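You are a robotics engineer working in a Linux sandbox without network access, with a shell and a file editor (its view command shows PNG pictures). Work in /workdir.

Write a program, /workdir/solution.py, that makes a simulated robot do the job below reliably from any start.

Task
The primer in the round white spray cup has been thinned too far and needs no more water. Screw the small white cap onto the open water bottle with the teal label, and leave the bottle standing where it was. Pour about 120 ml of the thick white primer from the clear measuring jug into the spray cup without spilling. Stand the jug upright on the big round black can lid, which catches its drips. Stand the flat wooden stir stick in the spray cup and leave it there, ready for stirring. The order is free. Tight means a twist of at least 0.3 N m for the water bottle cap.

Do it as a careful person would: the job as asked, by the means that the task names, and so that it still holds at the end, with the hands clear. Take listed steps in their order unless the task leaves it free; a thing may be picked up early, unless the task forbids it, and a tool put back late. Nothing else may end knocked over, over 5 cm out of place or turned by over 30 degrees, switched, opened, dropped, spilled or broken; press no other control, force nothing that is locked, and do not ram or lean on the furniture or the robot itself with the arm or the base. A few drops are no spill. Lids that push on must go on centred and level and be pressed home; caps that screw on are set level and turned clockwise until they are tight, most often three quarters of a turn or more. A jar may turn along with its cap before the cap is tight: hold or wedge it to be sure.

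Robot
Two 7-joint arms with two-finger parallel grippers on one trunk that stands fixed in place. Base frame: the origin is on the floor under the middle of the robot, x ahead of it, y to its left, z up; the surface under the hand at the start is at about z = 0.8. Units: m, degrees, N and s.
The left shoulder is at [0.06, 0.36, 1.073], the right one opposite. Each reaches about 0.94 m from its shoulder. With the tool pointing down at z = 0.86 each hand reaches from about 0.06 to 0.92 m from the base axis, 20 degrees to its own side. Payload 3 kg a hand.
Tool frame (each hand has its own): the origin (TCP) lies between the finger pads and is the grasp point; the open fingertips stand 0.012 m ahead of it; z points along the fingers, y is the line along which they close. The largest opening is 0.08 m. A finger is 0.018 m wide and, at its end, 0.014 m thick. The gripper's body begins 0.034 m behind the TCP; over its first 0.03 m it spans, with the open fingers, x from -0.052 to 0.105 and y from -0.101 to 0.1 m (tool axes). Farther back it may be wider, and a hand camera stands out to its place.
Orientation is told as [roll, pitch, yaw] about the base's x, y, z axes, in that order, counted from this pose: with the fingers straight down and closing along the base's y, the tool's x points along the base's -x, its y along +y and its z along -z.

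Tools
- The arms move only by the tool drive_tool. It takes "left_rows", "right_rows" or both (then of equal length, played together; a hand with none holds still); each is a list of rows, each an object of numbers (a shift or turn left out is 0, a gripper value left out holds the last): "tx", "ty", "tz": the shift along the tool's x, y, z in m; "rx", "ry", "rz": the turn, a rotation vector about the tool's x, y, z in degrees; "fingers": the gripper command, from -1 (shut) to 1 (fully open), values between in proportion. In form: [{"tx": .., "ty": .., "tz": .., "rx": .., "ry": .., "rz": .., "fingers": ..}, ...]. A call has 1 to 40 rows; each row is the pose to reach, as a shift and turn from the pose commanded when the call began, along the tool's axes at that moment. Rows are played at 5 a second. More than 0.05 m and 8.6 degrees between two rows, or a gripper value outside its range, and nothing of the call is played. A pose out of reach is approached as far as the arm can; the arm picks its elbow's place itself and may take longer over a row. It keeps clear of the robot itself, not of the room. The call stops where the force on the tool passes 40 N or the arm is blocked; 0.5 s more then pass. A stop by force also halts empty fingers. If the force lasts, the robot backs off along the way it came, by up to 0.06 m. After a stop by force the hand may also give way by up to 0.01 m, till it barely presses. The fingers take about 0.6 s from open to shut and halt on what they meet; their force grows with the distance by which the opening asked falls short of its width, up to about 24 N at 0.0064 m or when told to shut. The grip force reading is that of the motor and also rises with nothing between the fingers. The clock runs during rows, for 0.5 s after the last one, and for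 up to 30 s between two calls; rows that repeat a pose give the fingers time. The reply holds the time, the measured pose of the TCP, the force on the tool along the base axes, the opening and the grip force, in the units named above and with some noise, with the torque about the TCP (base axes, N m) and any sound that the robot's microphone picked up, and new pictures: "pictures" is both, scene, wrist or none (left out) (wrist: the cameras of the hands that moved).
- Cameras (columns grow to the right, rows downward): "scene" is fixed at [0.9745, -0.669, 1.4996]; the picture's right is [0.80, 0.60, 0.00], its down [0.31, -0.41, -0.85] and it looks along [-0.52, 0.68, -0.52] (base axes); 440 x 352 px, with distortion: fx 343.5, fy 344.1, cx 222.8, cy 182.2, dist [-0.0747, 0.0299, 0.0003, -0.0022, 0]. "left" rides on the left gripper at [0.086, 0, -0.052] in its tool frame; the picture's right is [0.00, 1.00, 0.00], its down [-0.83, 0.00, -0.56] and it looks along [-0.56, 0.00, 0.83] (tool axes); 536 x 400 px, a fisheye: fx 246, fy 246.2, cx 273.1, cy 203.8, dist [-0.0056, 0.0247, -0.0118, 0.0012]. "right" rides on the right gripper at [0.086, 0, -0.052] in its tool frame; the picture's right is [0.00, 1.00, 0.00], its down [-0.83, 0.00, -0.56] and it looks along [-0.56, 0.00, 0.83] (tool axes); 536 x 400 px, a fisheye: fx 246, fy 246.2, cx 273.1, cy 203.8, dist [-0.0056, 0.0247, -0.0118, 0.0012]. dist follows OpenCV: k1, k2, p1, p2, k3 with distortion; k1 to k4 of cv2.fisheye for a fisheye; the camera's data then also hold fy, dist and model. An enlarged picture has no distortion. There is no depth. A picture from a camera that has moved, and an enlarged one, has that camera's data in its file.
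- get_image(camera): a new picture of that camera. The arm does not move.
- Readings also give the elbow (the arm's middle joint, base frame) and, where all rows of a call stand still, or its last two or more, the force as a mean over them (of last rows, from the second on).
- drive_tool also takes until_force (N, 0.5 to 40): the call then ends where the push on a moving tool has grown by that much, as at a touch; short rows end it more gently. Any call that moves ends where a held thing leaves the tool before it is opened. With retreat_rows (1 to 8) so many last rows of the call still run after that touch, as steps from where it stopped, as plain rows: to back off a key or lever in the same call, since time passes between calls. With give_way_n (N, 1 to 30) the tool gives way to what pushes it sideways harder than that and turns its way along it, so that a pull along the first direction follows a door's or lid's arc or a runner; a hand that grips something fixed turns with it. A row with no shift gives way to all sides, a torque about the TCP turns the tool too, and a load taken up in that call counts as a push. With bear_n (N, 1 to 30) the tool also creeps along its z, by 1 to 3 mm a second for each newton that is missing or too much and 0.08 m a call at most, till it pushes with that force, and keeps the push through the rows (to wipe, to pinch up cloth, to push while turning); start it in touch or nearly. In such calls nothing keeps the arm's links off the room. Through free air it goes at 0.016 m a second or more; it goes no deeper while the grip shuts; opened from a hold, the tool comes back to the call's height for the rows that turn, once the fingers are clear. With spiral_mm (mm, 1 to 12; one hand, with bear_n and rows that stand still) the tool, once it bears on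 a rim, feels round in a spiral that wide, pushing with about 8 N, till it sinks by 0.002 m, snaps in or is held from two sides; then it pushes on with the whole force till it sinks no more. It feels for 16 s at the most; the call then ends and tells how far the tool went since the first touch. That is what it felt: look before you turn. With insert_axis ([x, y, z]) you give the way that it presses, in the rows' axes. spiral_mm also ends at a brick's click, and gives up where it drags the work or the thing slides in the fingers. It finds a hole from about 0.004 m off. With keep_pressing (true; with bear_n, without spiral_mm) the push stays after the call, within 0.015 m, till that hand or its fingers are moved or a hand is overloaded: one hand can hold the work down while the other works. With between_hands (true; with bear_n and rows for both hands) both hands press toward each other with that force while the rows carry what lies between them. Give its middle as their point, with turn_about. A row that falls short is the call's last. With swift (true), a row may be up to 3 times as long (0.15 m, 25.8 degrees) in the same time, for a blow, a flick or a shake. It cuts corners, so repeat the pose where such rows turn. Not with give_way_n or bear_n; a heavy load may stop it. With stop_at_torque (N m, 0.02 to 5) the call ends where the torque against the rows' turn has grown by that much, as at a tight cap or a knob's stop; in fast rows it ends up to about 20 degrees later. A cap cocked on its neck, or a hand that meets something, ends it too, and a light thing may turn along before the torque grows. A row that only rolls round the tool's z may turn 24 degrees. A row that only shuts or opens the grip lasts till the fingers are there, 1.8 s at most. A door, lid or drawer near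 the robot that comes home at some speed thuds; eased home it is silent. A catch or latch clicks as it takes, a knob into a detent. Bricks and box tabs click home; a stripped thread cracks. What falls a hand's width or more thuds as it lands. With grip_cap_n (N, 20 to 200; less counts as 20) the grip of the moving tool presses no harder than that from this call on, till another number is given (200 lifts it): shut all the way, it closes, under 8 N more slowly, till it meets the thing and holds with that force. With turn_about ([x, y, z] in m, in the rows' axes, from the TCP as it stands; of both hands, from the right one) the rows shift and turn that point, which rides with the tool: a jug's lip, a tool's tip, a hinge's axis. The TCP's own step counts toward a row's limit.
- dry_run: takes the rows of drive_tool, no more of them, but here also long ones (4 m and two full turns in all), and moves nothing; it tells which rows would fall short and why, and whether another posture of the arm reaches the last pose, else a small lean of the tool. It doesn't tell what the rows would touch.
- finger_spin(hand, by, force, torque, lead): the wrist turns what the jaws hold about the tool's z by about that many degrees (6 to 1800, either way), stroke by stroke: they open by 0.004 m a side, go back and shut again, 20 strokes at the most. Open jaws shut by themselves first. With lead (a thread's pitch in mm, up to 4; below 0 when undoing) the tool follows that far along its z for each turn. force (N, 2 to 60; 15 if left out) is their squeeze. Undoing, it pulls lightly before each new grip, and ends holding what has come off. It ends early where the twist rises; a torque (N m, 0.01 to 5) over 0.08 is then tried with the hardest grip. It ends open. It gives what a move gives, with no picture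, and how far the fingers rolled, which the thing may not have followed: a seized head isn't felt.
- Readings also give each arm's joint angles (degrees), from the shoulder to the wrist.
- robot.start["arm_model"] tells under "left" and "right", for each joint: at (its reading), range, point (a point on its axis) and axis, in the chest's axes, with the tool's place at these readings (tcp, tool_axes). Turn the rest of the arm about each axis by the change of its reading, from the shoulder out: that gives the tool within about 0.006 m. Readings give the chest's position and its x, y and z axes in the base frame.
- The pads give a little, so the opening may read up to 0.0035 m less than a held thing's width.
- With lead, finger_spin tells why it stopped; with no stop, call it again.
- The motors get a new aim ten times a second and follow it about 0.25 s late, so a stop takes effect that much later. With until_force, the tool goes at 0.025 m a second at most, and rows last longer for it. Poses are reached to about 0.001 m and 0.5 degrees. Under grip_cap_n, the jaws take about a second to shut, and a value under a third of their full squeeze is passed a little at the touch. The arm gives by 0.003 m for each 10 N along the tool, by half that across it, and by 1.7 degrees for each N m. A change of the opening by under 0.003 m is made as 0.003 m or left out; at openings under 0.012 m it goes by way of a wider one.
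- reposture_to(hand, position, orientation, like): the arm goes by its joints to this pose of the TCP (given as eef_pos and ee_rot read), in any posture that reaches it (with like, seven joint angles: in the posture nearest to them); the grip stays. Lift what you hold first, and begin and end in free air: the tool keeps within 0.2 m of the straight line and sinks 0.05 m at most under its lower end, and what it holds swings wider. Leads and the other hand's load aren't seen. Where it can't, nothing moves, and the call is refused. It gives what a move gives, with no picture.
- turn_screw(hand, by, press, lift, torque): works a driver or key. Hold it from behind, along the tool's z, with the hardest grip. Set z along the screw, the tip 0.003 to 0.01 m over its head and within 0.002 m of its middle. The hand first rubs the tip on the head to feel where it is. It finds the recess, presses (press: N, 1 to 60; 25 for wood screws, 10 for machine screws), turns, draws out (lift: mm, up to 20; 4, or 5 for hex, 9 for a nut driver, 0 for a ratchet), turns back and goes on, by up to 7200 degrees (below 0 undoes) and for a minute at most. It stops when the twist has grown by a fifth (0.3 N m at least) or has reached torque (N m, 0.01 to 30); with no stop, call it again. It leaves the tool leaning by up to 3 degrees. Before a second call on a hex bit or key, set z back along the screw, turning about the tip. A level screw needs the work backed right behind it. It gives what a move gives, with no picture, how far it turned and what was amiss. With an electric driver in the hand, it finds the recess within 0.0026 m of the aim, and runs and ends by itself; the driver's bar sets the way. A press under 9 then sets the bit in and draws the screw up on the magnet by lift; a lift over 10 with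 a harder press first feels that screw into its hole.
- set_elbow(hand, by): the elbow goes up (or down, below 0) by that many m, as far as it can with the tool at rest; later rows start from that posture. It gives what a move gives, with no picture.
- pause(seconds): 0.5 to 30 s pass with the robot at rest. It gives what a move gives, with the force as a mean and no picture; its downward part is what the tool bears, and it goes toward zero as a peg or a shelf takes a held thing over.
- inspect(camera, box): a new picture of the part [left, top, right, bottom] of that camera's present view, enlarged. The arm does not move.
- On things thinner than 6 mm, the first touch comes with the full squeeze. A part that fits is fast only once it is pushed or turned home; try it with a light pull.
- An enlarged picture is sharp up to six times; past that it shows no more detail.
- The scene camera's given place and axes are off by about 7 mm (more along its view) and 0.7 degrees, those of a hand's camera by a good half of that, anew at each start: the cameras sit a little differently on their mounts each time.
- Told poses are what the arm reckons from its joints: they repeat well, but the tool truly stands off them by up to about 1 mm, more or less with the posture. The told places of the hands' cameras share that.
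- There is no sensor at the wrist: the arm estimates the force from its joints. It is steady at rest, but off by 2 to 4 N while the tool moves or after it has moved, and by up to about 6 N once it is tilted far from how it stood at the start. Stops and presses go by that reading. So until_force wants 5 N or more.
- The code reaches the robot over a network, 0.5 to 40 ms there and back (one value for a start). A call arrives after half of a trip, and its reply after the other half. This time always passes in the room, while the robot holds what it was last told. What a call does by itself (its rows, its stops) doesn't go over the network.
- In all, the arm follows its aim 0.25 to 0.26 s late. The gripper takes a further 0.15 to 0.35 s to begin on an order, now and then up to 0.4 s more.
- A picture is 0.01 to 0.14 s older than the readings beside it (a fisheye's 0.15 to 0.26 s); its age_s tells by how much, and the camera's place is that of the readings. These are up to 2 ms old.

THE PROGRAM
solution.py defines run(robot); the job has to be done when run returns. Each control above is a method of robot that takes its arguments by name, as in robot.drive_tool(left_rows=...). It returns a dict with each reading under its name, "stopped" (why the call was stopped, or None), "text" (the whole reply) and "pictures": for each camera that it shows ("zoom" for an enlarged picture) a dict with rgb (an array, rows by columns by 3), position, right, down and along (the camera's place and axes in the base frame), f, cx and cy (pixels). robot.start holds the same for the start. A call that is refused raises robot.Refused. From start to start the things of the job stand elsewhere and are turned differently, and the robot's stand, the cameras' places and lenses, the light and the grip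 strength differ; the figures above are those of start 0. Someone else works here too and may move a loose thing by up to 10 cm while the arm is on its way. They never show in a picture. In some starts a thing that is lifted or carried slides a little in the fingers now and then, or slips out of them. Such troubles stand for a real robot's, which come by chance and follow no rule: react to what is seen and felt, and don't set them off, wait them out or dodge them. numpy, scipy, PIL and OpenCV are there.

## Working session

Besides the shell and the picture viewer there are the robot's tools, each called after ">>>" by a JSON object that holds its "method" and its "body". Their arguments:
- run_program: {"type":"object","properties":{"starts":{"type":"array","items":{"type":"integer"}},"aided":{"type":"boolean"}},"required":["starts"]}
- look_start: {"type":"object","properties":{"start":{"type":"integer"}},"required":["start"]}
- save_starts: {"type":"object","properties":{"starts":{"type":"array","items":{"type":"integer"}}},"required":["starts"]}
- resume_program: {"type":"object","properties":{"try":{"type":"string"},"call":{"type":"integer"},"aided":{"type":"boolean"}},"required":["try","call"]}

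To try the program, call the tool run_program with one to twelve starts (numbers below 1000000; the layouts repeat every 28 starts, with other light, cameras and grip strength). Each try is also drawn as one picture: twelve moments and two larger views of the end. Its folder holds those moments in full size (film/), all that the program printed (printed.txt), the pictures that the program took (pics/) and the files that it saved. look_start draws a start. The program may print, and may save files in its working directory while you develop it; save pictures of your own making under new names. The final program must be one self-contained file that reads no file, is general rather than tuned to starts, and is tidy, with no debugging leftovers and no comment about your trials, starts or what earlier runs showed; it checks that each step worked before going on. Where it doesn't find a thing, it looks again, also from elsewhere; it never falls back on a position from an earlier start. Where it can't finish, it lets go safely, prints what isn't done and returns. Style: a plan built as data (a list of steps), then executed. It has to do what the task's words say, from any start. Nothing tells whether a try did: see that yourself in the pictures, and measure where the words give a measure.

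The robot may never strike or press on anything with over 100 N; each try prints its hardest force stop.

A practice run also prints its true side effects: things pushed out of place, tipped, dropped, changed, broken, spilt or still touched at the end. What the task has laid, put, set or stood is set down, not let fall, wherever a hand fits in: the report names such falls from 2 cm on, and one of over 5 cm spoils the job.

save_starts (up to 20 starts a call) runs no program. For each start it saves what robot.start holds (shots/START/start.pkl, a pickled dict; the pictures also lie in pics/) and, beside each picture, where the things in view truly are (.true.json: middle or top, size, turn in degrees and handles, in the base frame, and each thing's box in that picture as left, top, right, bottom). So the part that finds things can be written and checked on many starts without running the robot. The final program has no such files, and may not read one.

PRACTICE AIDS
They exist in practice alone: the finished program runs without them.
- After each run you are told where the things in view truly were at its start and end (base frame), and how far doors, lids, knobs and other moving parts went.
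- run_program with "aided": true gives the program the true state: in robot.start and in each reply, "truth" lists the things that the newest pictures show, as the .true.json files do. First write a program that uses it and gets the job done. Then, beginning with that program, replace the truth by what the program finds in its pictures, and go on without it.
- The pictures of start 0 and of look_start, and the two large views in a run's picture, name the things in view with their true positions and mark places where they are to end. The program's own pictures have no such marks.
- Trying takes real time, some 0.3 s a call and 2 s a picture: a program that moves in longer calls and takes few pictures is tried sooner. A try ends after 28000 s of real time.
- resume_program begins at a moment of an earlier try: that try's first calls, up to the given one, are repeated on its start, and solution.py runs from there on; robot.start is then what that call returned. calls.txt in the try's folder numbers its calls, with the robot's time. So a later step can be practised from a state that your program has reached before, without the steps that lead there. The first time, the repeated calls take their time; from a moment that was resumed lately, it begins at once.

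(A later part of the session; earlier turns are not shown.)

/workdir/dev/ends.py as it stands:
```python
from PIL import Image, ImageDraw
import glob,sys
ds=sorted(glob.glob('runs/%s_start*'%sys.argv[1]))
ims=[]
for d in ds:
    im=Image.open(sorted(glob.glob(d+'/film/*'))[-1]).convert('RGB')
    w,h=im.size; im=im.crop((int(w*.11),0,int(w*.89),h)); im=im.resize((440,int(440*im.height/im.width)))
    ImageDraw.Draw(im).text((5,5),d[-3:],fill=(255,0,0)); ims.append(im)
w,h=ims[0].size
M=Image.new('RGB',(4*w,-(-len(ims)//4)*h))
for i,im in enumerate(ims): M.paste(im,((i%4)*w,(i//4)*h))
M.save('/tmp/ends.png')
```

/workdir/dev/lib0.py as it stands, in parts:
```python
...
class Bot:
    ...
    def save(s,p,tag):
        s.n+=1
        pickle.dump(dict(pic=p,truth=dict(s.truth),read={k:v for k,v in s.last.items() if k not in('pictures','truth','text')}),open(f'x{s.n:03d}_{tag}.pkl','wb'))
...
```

>>> {"method": "run_program", "body": {"starts": [242,243,246,247,248,249,250,251,253,255,264,268]}}

```text
start 242: the program ran to its end; ended at 366 s after 148 calls; force stops 0; side effects: none; picture: runs/042_start242/film.png
truly, at the start (base frame, m): water bottle middle [0.397, -0.136, 0.899], turned 12.0 degrees; measuring jug middle [0.41, 0.015, 0.872], turned -90.0 degrees; spray cup middle [0.634, -0.271, 0.86], turned 139.0 degrees; primer can lid middle [0.38, 0.23, 0.804], turned -90.0 degrees; stir stick middle [0.232, -0.102, 0.802], turned 88.0 degrees
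truly, at the end (base frame, m): water bottle middle [0.397, -0.133, 0.899], turned -2.0 degrees; measuring jug middle [0.365, 0.232, 0.881], turned 164.0 degrees; spray cup middle [0.631, -0.278, 0.86], turned 136.0 degrees; primer can lid middle [0.38, 0.23, 0.804], turned -90.0 degrees; stir stick middle [0.628, -0.246, 0.957], turned -83.0 degrees; gun battery middle [0.606, 0.714, 1.031], turned -6.0 degrees
truly, parts that move: primer can bail turns from 127 (shut) to 0 (open) degrees: 127 at the start, 127 to 127 on the way, 127 at the end
the jug holds 336 ml, so 0 ml have been poured
the jug holds 219 ml, so 117 ml have been poured
the jug holds 221 ml, so 115 ml have been poured
done: pour about 120 ml of primer into the spray cup
done: stand the jug on the can lid
done: screw the cap onto the water bottle
done: stand the stir stick in the spray cup

start 243: the program ran to its end; ended at 381 s after 164 calls; force stops 0; side effects: none; picture: runs/042_start243/film.png
truly, at the start (base frame, m): water bottle middle [0.477, -0.379, 0.899], turned -157.0 degrees; measuring jug middle [0.474, -0.023, 0.872], turned -99.0 degrees; spray cup middle [0.677, 0.136, 0.86], turned 170.0 degrees; primer can lid middle [0.48, 0.23, 0.804], turned -90.0 degrees; stir stick middle [0.37, -0.1, 0.802], turned -90.0 degrees; water bottle cap middle [0.47, -0.3, 0.805], turned -90.0 degrees
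truly, at the end (base frame, m): water bottle middle [0.477, -0.379, 0.899], turned -156.0 degrees; measuring jug middle [0.484, 0.215, 0.881], turned -77.0 degrees; spray cup middle [0.679, 0.142, 0.86], turned 172.0 degrees; primer can lid middle [0.48, 0.23, 0.804], turned -90.0 degrees; stir stick middle [0.688, 0.171, 0.957], turned -107.0 degrees; water bottle cap middle [0.477, -0.379, 0.997], turned 45.0 degrees
the jug holds 318 ml, so 0 ml have been poured
the jug holds 196 ml, so 121 ml have been poured
the jug holds 197 ml, so 121 ml have been poured
done: pour about 120 ml of primer into the spray cup
done: stand the jug on the can lid
done: screw the cap onto the water bottle
done: stand the stir stick in the spray cup

start 246: the program ran to its end; ended at 404 s after 168 calls; force stops 0; side effects: none; picture: runs/042_start246/film.png
truly, at the start (base frame, m): water bottle middle [0.517, -0.073, 0.899], turned 46.0 degrees; measuring jug middle [0.526, 0.109, 0.872], turned 109.0 degrees; spray cup middle [0.729, 0.075, 0.86], turned 151.0 degrees; primer can lid middle [0.53, 0.33, 0.804], turned -90.0 degrees; stir stick middle [0.385, -0.221, 0.802], turned -77.0 degrees; water bottle cap middle [0.52, -0.2, 0.805], turned -90.0 degrees
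truly, at the end (base frame, m): water bottle middle [0.517, -0.071, 0.899], turned 48.0 degrees; measuring jug middle [0.54, 0.322, 0.881], turned -43.0 degrees; spray cup middle [0.731, 0.075, 0.86], turned 152.0 degrees; primer can lid middle [0.53, 0.33, 0.804], turned -90.0 degrees; stir stick middle [0.762, 0.079, 0.957], turned -173.0 degrees
the jug holds 289 ml, so 0 ml have been poured
the jug holds 161 ml, so 128 ml have been poured
the jug holds 163 ml, so 126 ml have been poured
stand the stir stick in the spray cup: the stick no longer shows where it was
done: pour about 120 ml of primer into the spray cup
done: stand the jug on the can lid
done: screw the cap onto the water bottle
done: stand the stir stick in the spray cup

start 247: the program ran to its end; ended at 344 s after 144 calls; force stops 0; side effects: none; picture: runs/042_start247/film.png
truly, at the start (base frame, m): water bottle middle [0.49, -0.032, 0.899], turned 132.0 degrees; measuring jug middle [0.46, 0.149, 0.872], turned -87.0 degrees; spray cup middle [0.797, 0.135, 0.86], turned -150.0 degrees; primer can lid middle [0.48, 0.38, 0.804], turned -90.0 degrees; stir stick middle [0.37, 0.05, 0.802], turned -90.0 degrees; water bottle cap middle [0.47, -0.15, 0.805], turned -90.0 degrees
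truly, at the end (base frame, m): water bottle middle [0.489, -0.031, 0.899], turned 133.0 degrees; measuring jug middle [0.486, 0.37, 0.881], turned -52.0 degrees; spray cup middle [0.799, 0.135, 0.86], turned -149.0 degrees; primer can lid middle [0.48, 0.38, 0.804], turned -90.0 degrees; stir stick middle [0.829, 0.141, 0.957], turned -169.0 degrees
truly, parts that move: primer can bail turns from 127 (shut) to 0 (open) degrees: 127 at the start, 127 to 127 on the way, 127 at the end
the jug holds 283 ml, so 0 ml have been poured
the jug holds 161 ml, so 122 ml have been poured
the jug holds 161 ml, so 122 ml have been poured
done: pour about 120 ml of primer into the spray cup
done: stand the jug on the can lid
done: screw the cap onto the water bottle
done: stand the stir stick in the spray cup

start 248: the program ran to its end; ended at 435 s after 188 calls; force stops 0; side effects: none; picture: runs/042_start248/film.png
truly, at the start (base frame, m): water bottle middle [0.338, -0.202, 0.899], turned 15.0 degrees; measuring jug middle [0.425, 0.104, 0.872], turned -66.0 degrees; spray cup middle [0.82, 0.089, 0.86], turned -149.0 degrees; primer can lid middle [0.43, 0.33, 0.804], turned -90.0 degrees; stir stick middle [0.264, -0.05, 0.802], turned -90.0 degrees; water bottle cap middle [0.42, -0.2, 0.805], turned -90.0 degrees
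truly, at the end (base frame, m): water bottle middle [0.339, -0.2, 0.899], turned 21.0 degrees; measuring jug middle [0.442, 0.323, 0.881], turned -45.0 degrees; spray cup middle [0.82, 0.087, 0.86], turned -150.0 degrees; primer can lid middle [0.43, 0.33, 0.804], turned -90.0 degrees; stir stick middle [0.849, 0.09, 0.957], turned -172.0 degrees; water bottle cap middle [0.339, -0.2, 0.997], turned 124.0 degrees
truly, parts that move: primer can bail turns from 127 (shut) to 0 (open) degrees: 127 at the start, 127 to 127 on the way, 127 at the end
the jug holds 354 ml, so 0 ml have been poured
the jug holds 228 ml, so 126 ml have been poured
the jug holds 229 ml, so 124 ml have been poured
stand the stir stick in the spray cup: the stick no longer shows where it was
done: pour about 120 ml of primer into the spray cup
done: stand the jug on the can lid
done: screw the cap onto the water bottle
done: stand the stir stick in the spray cup

start 249: the program ran to its end; ended at 374 s after 166 calls; force stops 0; side effects: none; picture: runs/042_start249/film.png
truly, at the start (base frame, m): water bottle middle [0.53, -0.219, 0.899], turned 71.0 degrees; measuring jug middle [0.56, 0.015, 0.872], turned -90.0 degrees; spray cup middle [0.832, -0.184, 0.86], turned 169.0 degrees; primer can lid middle [0.53, 0.23, 0.804], turned -90.0 degrees; stir stick middle [0.376, -0.014, 0.802], turned 93.0 degrees; water bottle cap middle [0.52, -0.3, 0.805], turned -90.0 degrees
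truly, at the end (base frame, m): water bottle middle [0.53, -0.218, 0.899], turned 74.0 degrees; measuring jug middle [0.542, 0.222, 0.881], turned -30.0 degrees; spray cup middle [0.833, -0.185, 0.86], turned 169.0 degrees; primer can lid middle [0.53, 0.23, 0.804], turned -90.0 degrees; stir stick middle [0.854, -0.208, 0.957], turned 133.0 degrees; water bottle cap middle [0.53, -0.218, 0.997], turned 64.0 degrees
the jug holds 319 ml, so 0 ml have been poured
the jug holds 202 ml, so 117 ml have been poured
the jug holds 202 ml, so 117 ml have been poured
done: pour about 120 ml of primer into the spray cup
done: stand the jug on the can lid
done: screw the cap onto the water bottle
done: stand the stir stick in the spray cup

start 250: the program ran to its end; ended at 356 s after 146 calls; force stops 0; side effects: none; picture: runs/042_start250/film.png
truly, at the start (base frame, m): water bottle middle [0.426, -0.043, 0.899], turned 24.0 degrees; measuring jug middle [0.46, 0.115, 0.872], turned -90.0 degrees; spray cup middle [0.84, -0.143, 0.86], turned 94.0 degrees; primer can lid middle [0.43, 0.33, 0.804], turned -90.0 degrees; stir stick middle [0.31, -0.184, 0.802], turned -67.0 degrees; paint can key middle [0.834, 0.271, 0.803], turned -51.0 degrees
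truly, at the end (base frame, m): water bottle middle [0.426, -0.043, 0.899], turned 27.0 degrees; measuring jug middle [0.415, 0.339, 0.881], turned 150.0 degrees; spray cup middle [0.84, -0.148, 0.86], turned 92.0 degrees; primer can lid middle [0.43, 0.33, 0.804], turned -90.0 degrees; stir stick middle [0.867, -0.132, 0.957], turned -150.0 degrees
truly, parts that move: primer can bail turns from 127 (shut) to 0 (open) degrees: 127 at the start, 127 to 127 on the way, 127 at the end
the jug holds 340 ml, so 0 ml have been poured
the jug holds 219 ml, so 121 ml have been poured
the jug holds 219 ml, so 121 ml have been poured
done: pour about 120 ml of primer into the spray cup
done: stand the jug on the can lid
done: screw the cap onto the water bottle
done: stand the stir stick in the spray cup

start 251: the program ran to its end; ended at 353 s after 146 calls; force stops 0; side effects: none; picture: runs/042_start251/film.png
truly, at the start (base frame, m): water bottle middle [0.622, -0.174, 0.899], turned -127.0 degrees; measuring jug middle [0.579, 0.048, 0.872], turned 64.0 degrees; spray cup middle [0.829, 0.018, 0.86], turned -117.0 degrees; primer can lid middle [0.58, 0.28, 0.804], turned -90.0 degrees; stir stick middle [0.47, -0.05, 0.802], turned -90.0 degrees; water bottle cap middle [0.57, -0.25, 0.805], turned -90.0 degrees
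truly, at the end (base frame, m): water bottle middle [0.62, -0.173, 0.899], turned -139.0 degrees; measuring jug middle [0.586, 0.295, 0.881], turned 25.0 degrees; spray cup middle [0.825, 0.013, 0.86], turned -119.0 degrees; primer can lid middle [0.579, 0.279, 0.804], turned -90.0 degrees; stir stick middle [0.856, 0.017, 0.957], turned -173.0 degrees
truly, parts that move: primer can bail turns from 127 (shut) to 0 (open) degrees: 127 at the start, 127 to 127 on the way, 127 at the end
the jug holds 392 ml, so 0 ml have been poured
the jug holds 266 ml, so 126 ml have been poured
the jug holds 266 ml, so 127 ml have been poured
done: pour about 120 ml of primer into the spray cup
done: stand the jug on the can lid
done: screw the cap onto the water bottle
done: stand the stir stick in the spray cup

start 253: the program ran to its end; ended at 657 s after 281 calls; force stops 0; side effects: none; picture: runs/042_start253/film.png
truly, at the start (base frame, m): water bottle middle [0.454, -0.36, 0.899], turned -35.0 degrees; measuring jug middle [0.494, -0.013, 0.872], turned -89.0 degrees; spray cup middle [0.673, -0.162, 0.86], turned 170.0 degrees; primer can lid middle [0.48, 0.28, 0.804], turned -90.0 degrees; stir stick middle [0.344, -0.098, 0.802], turned 108.0 degrees
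truly, at the end (base frame, m): water bottle middle [0.455, -0.358, 0.899], turned -46.0 degrees; measuring jug middle [0.478, 0.294, 0.881], turned 43.0 degrees; spray cup middle [0.67, -0.166, 0.86], turned 164.0 degrees; primer can lid middle [0.48, 0.28, 0.804], turned -90.0 degrees; stir stick middle [0.679, -0.196, 0.957], turned 109.0 degrees; water bottle cap middle [0.455, -0.358, 0.997], turned -175.0 degrees
truly, parts that move: primer can bail turns from 127 (shut) to 0 (open) degrees: 127 at the start, 127 to 127 on the way, 127 at the end
the jug holds 312 ml, so 0 ml have been poured
the jug holds 182 ml, so 130 ml have been poured
the jug holds 183 ml, so 129 ml have been poured
screw the cap onto the water bottle: the cap has slipped out of the fingers
screw the cap onto the water bottle: the cap no longer shows where it was
screw the cap onto the water bottle: no hand finds a way to look down on its work
screw the cap onto the water bottle: the cap is not where it was
done: pour about 120 ml of primer into the spray cup
done: stand the jug on the can lid
done: screw the cap onto the water bottle
done: stand the stir stick in the spray cup

start 255: the program ran to its end; ended at 397 s after 168 calls; force stops 0; side effects: none; picture: runs/042_start255/film.png
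truly, at the start (base frame, m): water bottle middle [0.564, -0.047, 0.899], turned 32.0 degrees; measuring jug middle [0.529, 0.119, 0.872], turned 63.0 degrees; spray cup middle [0.766, 0.215, 0.86], turned 98.0 degrees; primer can lid middle [0.53, 0.33, 0.804], turned -90.0 degrees; stir stick middle [0.402, -0.195, 0.802], turned 92.0 degrees; water bottle cap middle [0.52, -0.2, 0.805], turned -90.0 degrees
truly, at the end (base frame, m): water bottle middle [0.564, -0.047, 0.899], turned 26.0 degrees; measuring jug middle [0.538, 0.322, 0.881], turned -60.0 degrees; spray cup middle [0.763, 0.219, 0.86], turned 100.0 degrees; primer can lid middle [0.53, 0.33, 0.804], turned -90.0 degrees; stir stick middle [0.746, 0.244, 0.957], turned -56.0 degrees
truly, parts that move: primer can bail turns from 127 (shut) to 0 (open) degrees: 127 at the start, 127 to 127 on the way, 127 at the end
the jug holds 373 ml, so 0 ml have been poured
the jug holds 246 ml, so 127 ml have been poured
the jug holds 249 ml, so 124 ml have been poured
stand the stir stick in the spray cup: the left hand ended 0.007 m and 0 degrees off its goal: None
done: pour about 120 ml of primer into the spray cup
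done: stand the jug on the can lid
done: screw the cap onto the water bottle
done: stand the stir stick in the spray cup

start 264: the program ran to its end; ended at 322 s after 146 calls; force stops 0; side effects: none; picture: runs/042_start264/film.png
truly, at the start (base frame, m): water bottle middle [0.513, -0.024, 0.899], turned 78.0 degrees; measuring jug middle [0.518, 0.155, 0.872], turned -102.0 degrees; spray cup middle [0.724, 0.257, 0.86], turned -153.0 degrees; primer can lid middle [0.53, 0.38, 0.804], turned -90.0 degrees; stir stick middle [0.42, 0.05, 0.802], turned -90.0 degrees; water bottle cap middle [0.52, -0.15, 0.805], turned -90.0 degrees
truly, at the end (base frame, m): water bottle middle [0.512, -0.024, 0.899], turned 78.0 degrees; measuring jug middle [0.536, 0.367, 0.881], turned -60.0 degrees; spray cup middle [0.726, 0.26, 0.86], turned -153.0 degrees; primer can lid middle [0.53, 0.38, 0.804], turned -90.0 degrees; stir stick middle [0.751, 0.277, 0.957], turned -145.0 degrees
the jug holds 358 ml, so 0 ml have been poured
the jug holds 236 ml, so 122 ml have been poured
the jug holds 234 ml, so 124 ml have been poured
done: pour about 120 ml of primer into the spray cup
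done: stand the jug on the can lid
done: screw the cap onto the water bottle
done: stand the stir stick in the spray cup

start 268: the program ran to its end; ended at 354 s after 147 calls; force stops 0; side effects: none; picture: runs/042_start268/film.png
truly, at the start (base frame, m): water bottle middle [0.397, -0.43, 0.899], turned 91.0 degrees; measuring jug middle [0.51, -0.035, 0.872], turned -90.0 degrees; spray cup middle [0.875, -0.22, 0.86], turned -2.0 degrees; primer can lid middle [0.48, 0.18, 0.804], turned -90.0 degrees; stir stick middle [0.353, -0.01, 0.802], turned -89.0 degrees; water bottle cap middle [0.47, -0.35, 0.805], turned -90.0 degrees
truly, at the end (base frame, m): water bottle middle [0.397, -0.431, 0.899], turned 88.0 degrees; measuring jug middle [0.492, 0.169, 0.881], turned -47.0 degrees; spray cup middle [0.874, -0.222, 0.86], turned -1.0 degrees; primer can lid middle [0.48, 0.18, 0.804], turned -90.0 degrees; stir stick middle [0.857, -0.246, 0.957], turned -6.0 degrees; water bottle cap middle [0.397, -0.431, 0.997], turned -51.0 degrees; gun battery middle [0.706, 0.664, 1.031], turned -6.0 degrees
truly, parts that move: primer can bail turns from 127 (shut) to 0 (open) degrees: 127 at the start, 127 to 127 on the way, 127 at the end; gun battery latch turns from 0 (shut) to 45 (open) degrees: -0 at the start, -0 to -0 on the way, -0 at the end
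the jug holds 288 ml, so 0 ml have been poured
the jug holds 171 ml, so 117 ml have been poured
the jug holds 169 ml, so 119 ml have been poured
done: pour about 120 ml of primer into the spray cup
done: stand the jug on the can lid
done: screw the cap onto the water bottle
done: stand the stir stick in the spray cup
```

```bash
cd /workdir && python dev/ends.py 042 && sed -n '/def examine_bottle/,/def ready_cap/p;/def tighten/,$p' parts/75_cap.py && python - <<'E'
from PIL import Image, ImageDraw
import glob
ims=[]
for d in sorted(glob.glob('runs/042_start*')):
    calls=[l.split() for l in open(d+'/calls.txt')]
    spin=max(i for i,c in enumerate(calls) if 'finger_spin' in c)
    k=sum('inspect' in c for c in calls[:spin])          # enlarged pictures taken before the last spin
    z=sorted(glob.glob(d+'/pics/*_zoom.png'))
    im=Image.open(z[k]).convert('RGB').resize((300,300))
    ImageDraw.Draw(im).text((5,5),d[-3:],fill=(255,0,0)); ims.append(im)
M=Image.new('RGB',(1800,600))
for i,im in enumerate(ims): M.paste(im,((i%6)*300,(i//6)*300))
M.save('/tmp/caps.png')
E
```

```text
    def examine_bottle(self):
        self.bench.need("bottle")
        self.bench.park(HOLDER)
        self.examine_neck()

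    def examine_neck(self):
        """Look straight down on the bottle for its exact place, and whether the cap is on it."""
        bench, bottle = self.bench, self.bench.things["bottle"]
        bench.hover(SCREWER, bottle.p, 1.125)
        view = self.rig.zoom(SCREWER, at(bottle.p, BOTTLE_TOP), 0.033)
        found, strength = fit_round(view, "fitted cap", Pose(at(bottle.p, SEATED)))
        self.on_neck = strength > 0.45 and ring_contrast(view, found, 0.009, 0.02) > 0.4
        if not self.on_neck:
            found, share = fit_neck(view, bottle, unit(at(self.rig.tool(HOLDER).R[:, 1], 0)))
            expect(share > 0.35, "the bottle is not where it was")
        bench.things["bottle"] = Pose(at(found.p, BENCH))

    def examine_cap(self):
        """Look straight down on the cap for its exact place, and whether it lies with its open end up."""
        bench = self.bench
        bench.need("cap", "bottle")
        cap = bench.things.pop("cap")
        hand = SCREWER if cap.p[1] < 0.1 else HOLDER
        bench.mistaken["cap"] = [(cap.p, 0.02)]          # till the close look bears it out
        bench.park(OTHER[hand])
        bench.hover(hand, cap.p, 1.12)
        view = self.rig.zoom(hand, cap.p, 0.04)
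        found, strength = fit_round(view, "cap", cap)
        expect(strength > 0.5, "the cap is not where it was")
        del bench.mistaken["cap"]
        bench.things["cap"], self.upside_down = found, ring_contrast(view, found, 0.0136, 0.0116) > 0.04

    def grasps(self, hands=SIDES, leans=(0, 8, -8, 15, -15, -25)):
        """The ways to take the cap from the bench, each with its cost; the one needed for screwing is cheapest."""
        bench, points = self.bench, hand_points(0.046)
        for yaw, lean in itertools.product(range(0, 360, 15), leans):
            grasp = Pose(bench.things["cap"].p + (CAP_GRIP + 0.0001 * abs(lean)) * Z, tool_axes(yaw, lean))
            gap = min(clearance(bench.things, (grasp + up * Z) @ points, ["cap"]) for up in (0, 0.05))
            for hand in hands:
                cost = 3 * ((hand, lean) != (SCREWER, 0)) + abs(lean) / 30 + crowding(gap, 0.004, 0.025)
                yield cost + strain(hand, grasp) + bench.turning(hand, grasp), hand, grasp, lean

    def choose_grasp(self, *limits):
        options = list(self.grasps(*limits))
        return self.bench.choose(options, lambda hand, grasp, _: high_way(self.bench, hand, grasp), "the cap")

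    def grasp_cap(self, hand, grasp):
        bench, rig = self.bench, self.rig
        rig.move(hand, high_way(bench, hand, grasp + 0.03 * Z), opening=0.046)
        bench.confirm("cap", rig.zoom(hand, bench.things["cap"].p, 0.04))
        bench.take(hand, "cap", grasp, (0.026, 0.033), CAP_BODY)

    def shift_cap(self, hand):
        """Set the held cap down away from tall things, at an easy distance from the screwing hand's shoulder."""
        bench, place = self.bench, self.bench.held[hand].stood.p
        bench.put_down(hand, lambda shift: bench.hemmed_in(place + shift)
                       + 20 * max(0.0, abs(apart(place + shift, shoulder(SCREWER)) - 0.5) - 0.16))
        bench.park(hand)

    def turn_over(self, giver):
        """Pass the cap to the other hand, which takes it by its other end."""
        bench, rig, taker = self.bench, self.rig, OTHER[giver]
        hold = bench.held[giver]
        rig.move(giver, bench.way_to(giver, meeting_pose(giver)), pace=0.7)
        grasp = Pose(rig.tool(giver) @ (self.held_cap(giver) + (CAP_GRIP - CAP_HEIGHT) * Z), meeting_pose(taker).R)
        rig.move(taker, bench.way_to(taker, grasp @ Pose(-0.08 * Z)), opening=0.046)
        rig.move(taker, [grasp], pace=0.15, until_force=8)
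        expect(rig.grip(taker, 0.0) > 0.026, "the other hand did not get hold of the cap")
        bench.held[taker] = hold._replace(grasp=easy_pose(taker, hold.grasp.p))
        bench.release(giver)
        bench.park(giver)

    def ready_cap(self):
    def tighten(self):
        bench, rig, screwing = self.bench, self.rig, self.screwing_pose()
        expect(rig.grip(HOLDER, 0.048) > 0.05, "the bottle is not between the fingers")
        if apart(rig.tool(SCREWER).p, screwing.p) > 0.012:
            rig.move(SCREWER, high_way(bench, SCREWER, screwing + 0.03 * Z), pace=0.5, opening=0.042)
        rig.move(SCREWER, [screwing], pace=0.15, until_force=8)
        reply = rig.call("finger_spin", hand=SCREWER, by=540, force=24, torque=TWIST, lead=3)
        self.turned += reply["fingers rolled"]
        expect("torque asked" in (reply["stopped"] or ""), f"the cap did not come tight: {reply['stopped']}")
        if self.turned < LEAST_TURN:
            rig.call("finger_spin", hand=SCREWER, by=-self.turned - 45, force=40, lead=-3)
            self.turned = 0.0
            raise Trouble("the cap bound too soon and was turned back")
        self.tight = True
        rig.move(SCREWER, [rig.tool(SCREWER) + 0.09 * Z], pace=0.4)
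        bench.park(SCREWER)
        bench.release(HOLDER)
```

View /tmp/ends.png

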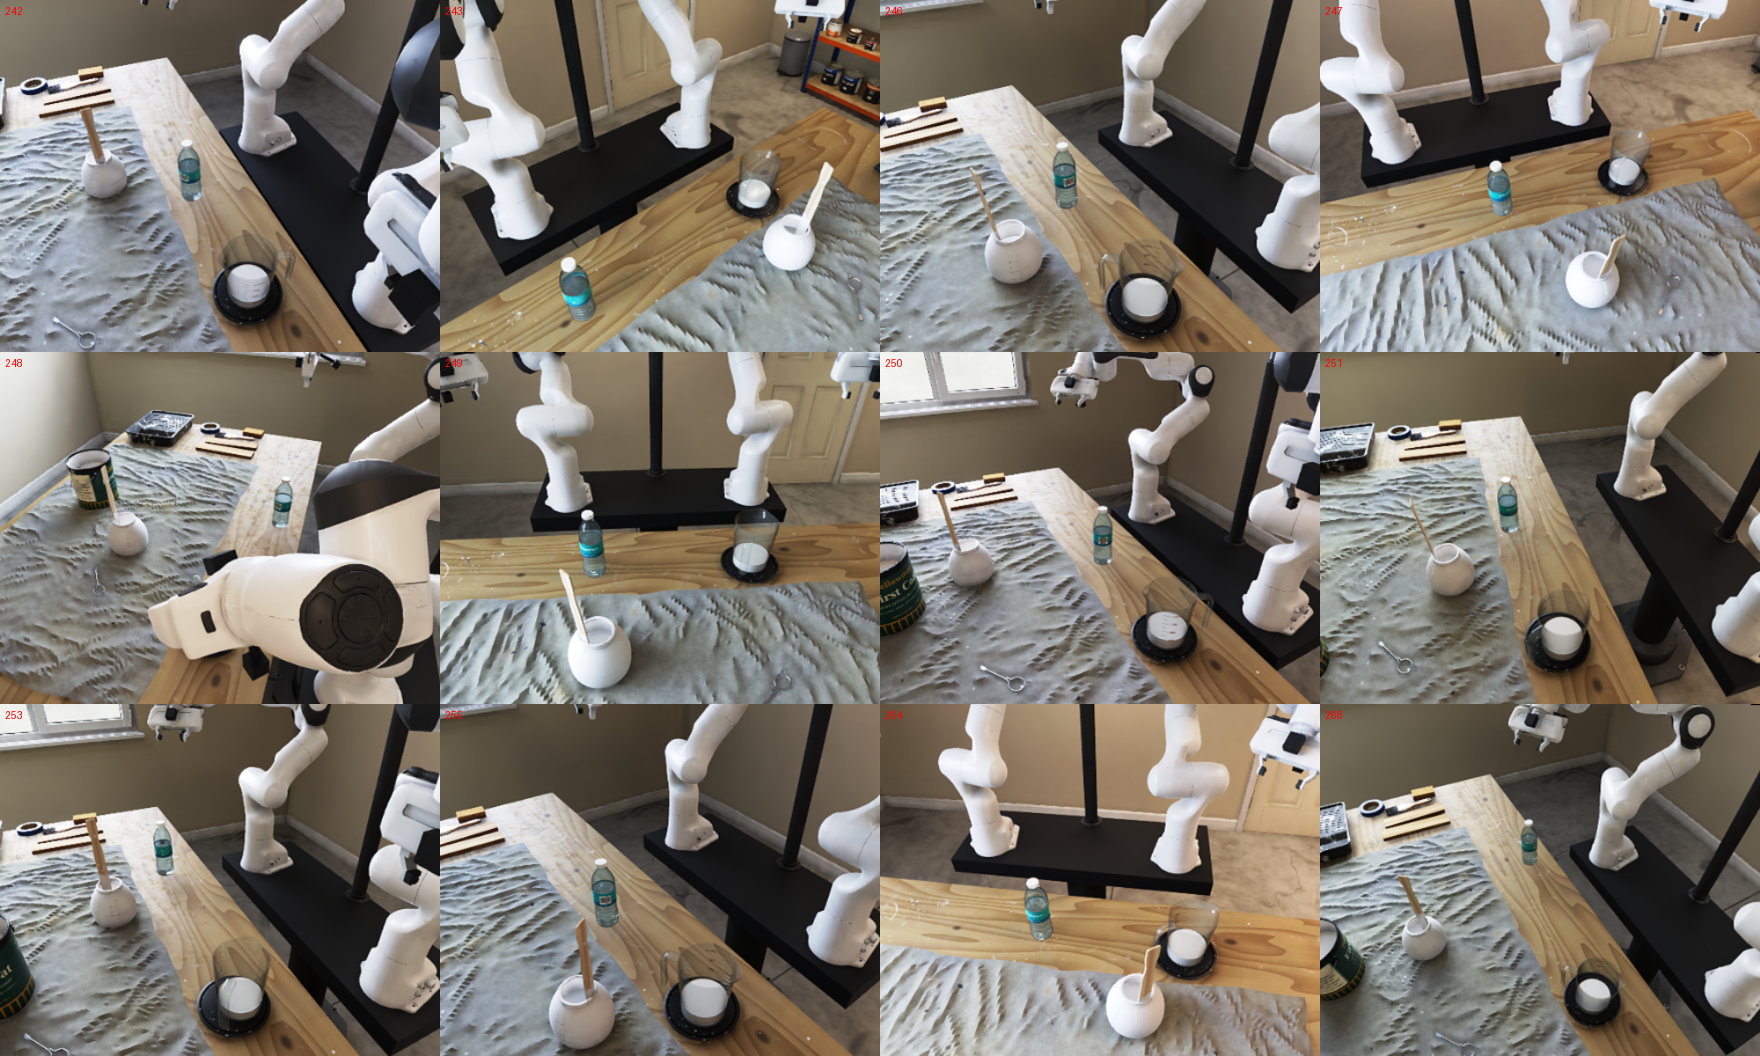

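View /tmp/caps.png

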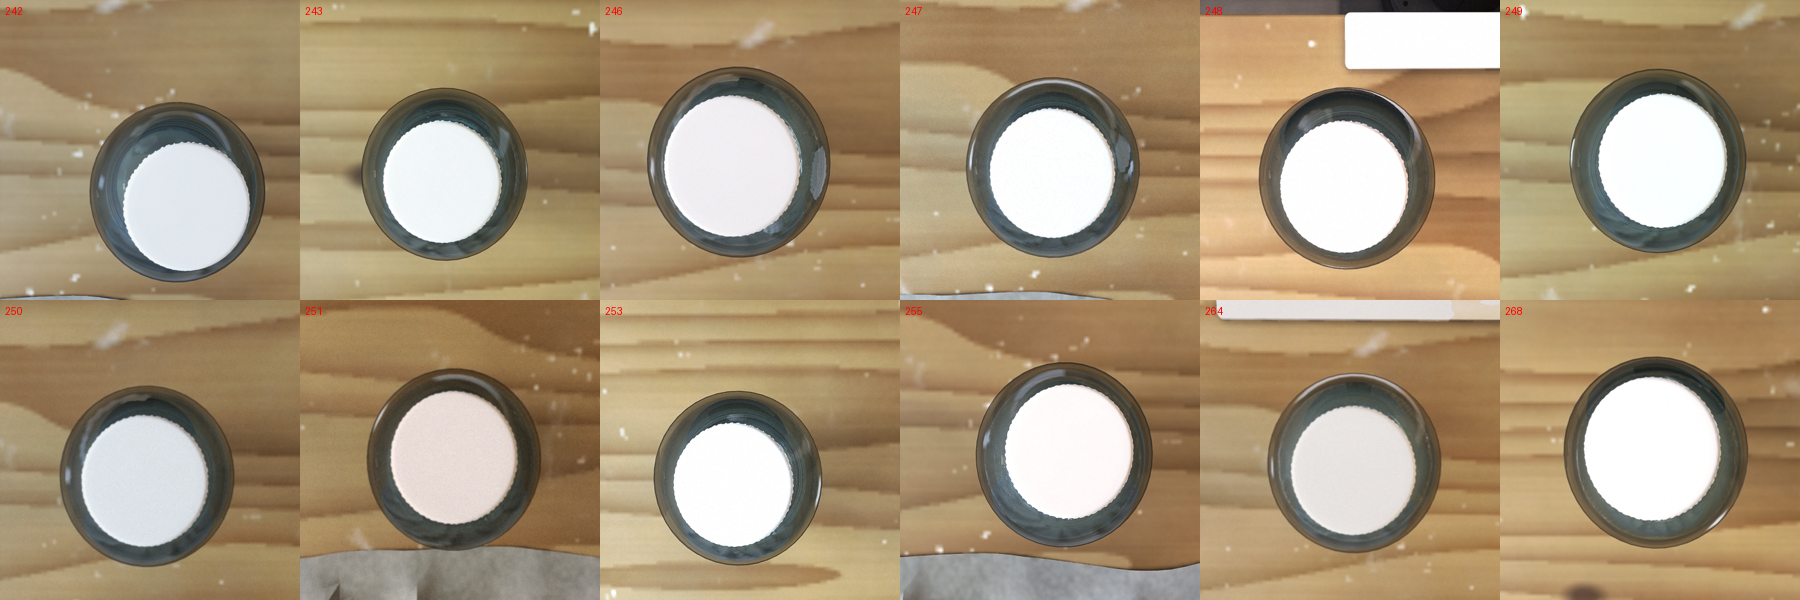

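```bash
cd /workdir && cmp solution.py runs/042_start268/solution.py && echo "same file as tried"; grep -n "^TWIST\|^LEAST_TURN" solution.py; grep -c -i -E "open\(|pickle|truth|debug|TODO" solution.py; grep -n "#" solution.py | grep -i -E "start [0-9]|trial|tried|run [0-9]|earlier" ; sed -n '118,150p' runs/042_start255/calls.txt | awk '{printf "%s:%s:%s ", $1,$2,substr($4,1,5)}'
```

```text
same file as tried
1492:TWIST = 0.45                                     # N m, with a margin over the 0.3 that count as tight
1493:LEAST_TURN = 150                                 # degrees; a cap that binds sooner sits cocked
0
118:272.9:drive 119:273.0:inspe 120:276.7:drive 121:280.0:drive 122:280.0:inspe 123:280.6:dry_r 124:287.4:drive 125:288.5:drive 126:289.8:drive 127:291.4:drive 128:292.9:drive 129:294.4:drive 130:301.3:drive 131:304.6:drive 132:307.5:drive 133:310.8:drive 134:314.2:drive 135:320.4:drive 136:324.7:dry_r 137:328.0:drive 138:328.0:inspe 139:331.7:drive 140:335.1:drive 141:335.1:inspe 142:338.0:drive 143:340.6:drive 144:340.6:inspe 145:341.3:dry_r 146:348.0:drive 147:348.0:get_i 148:350.0:drive 149:351.6:drive 150:353.1:drive 
```

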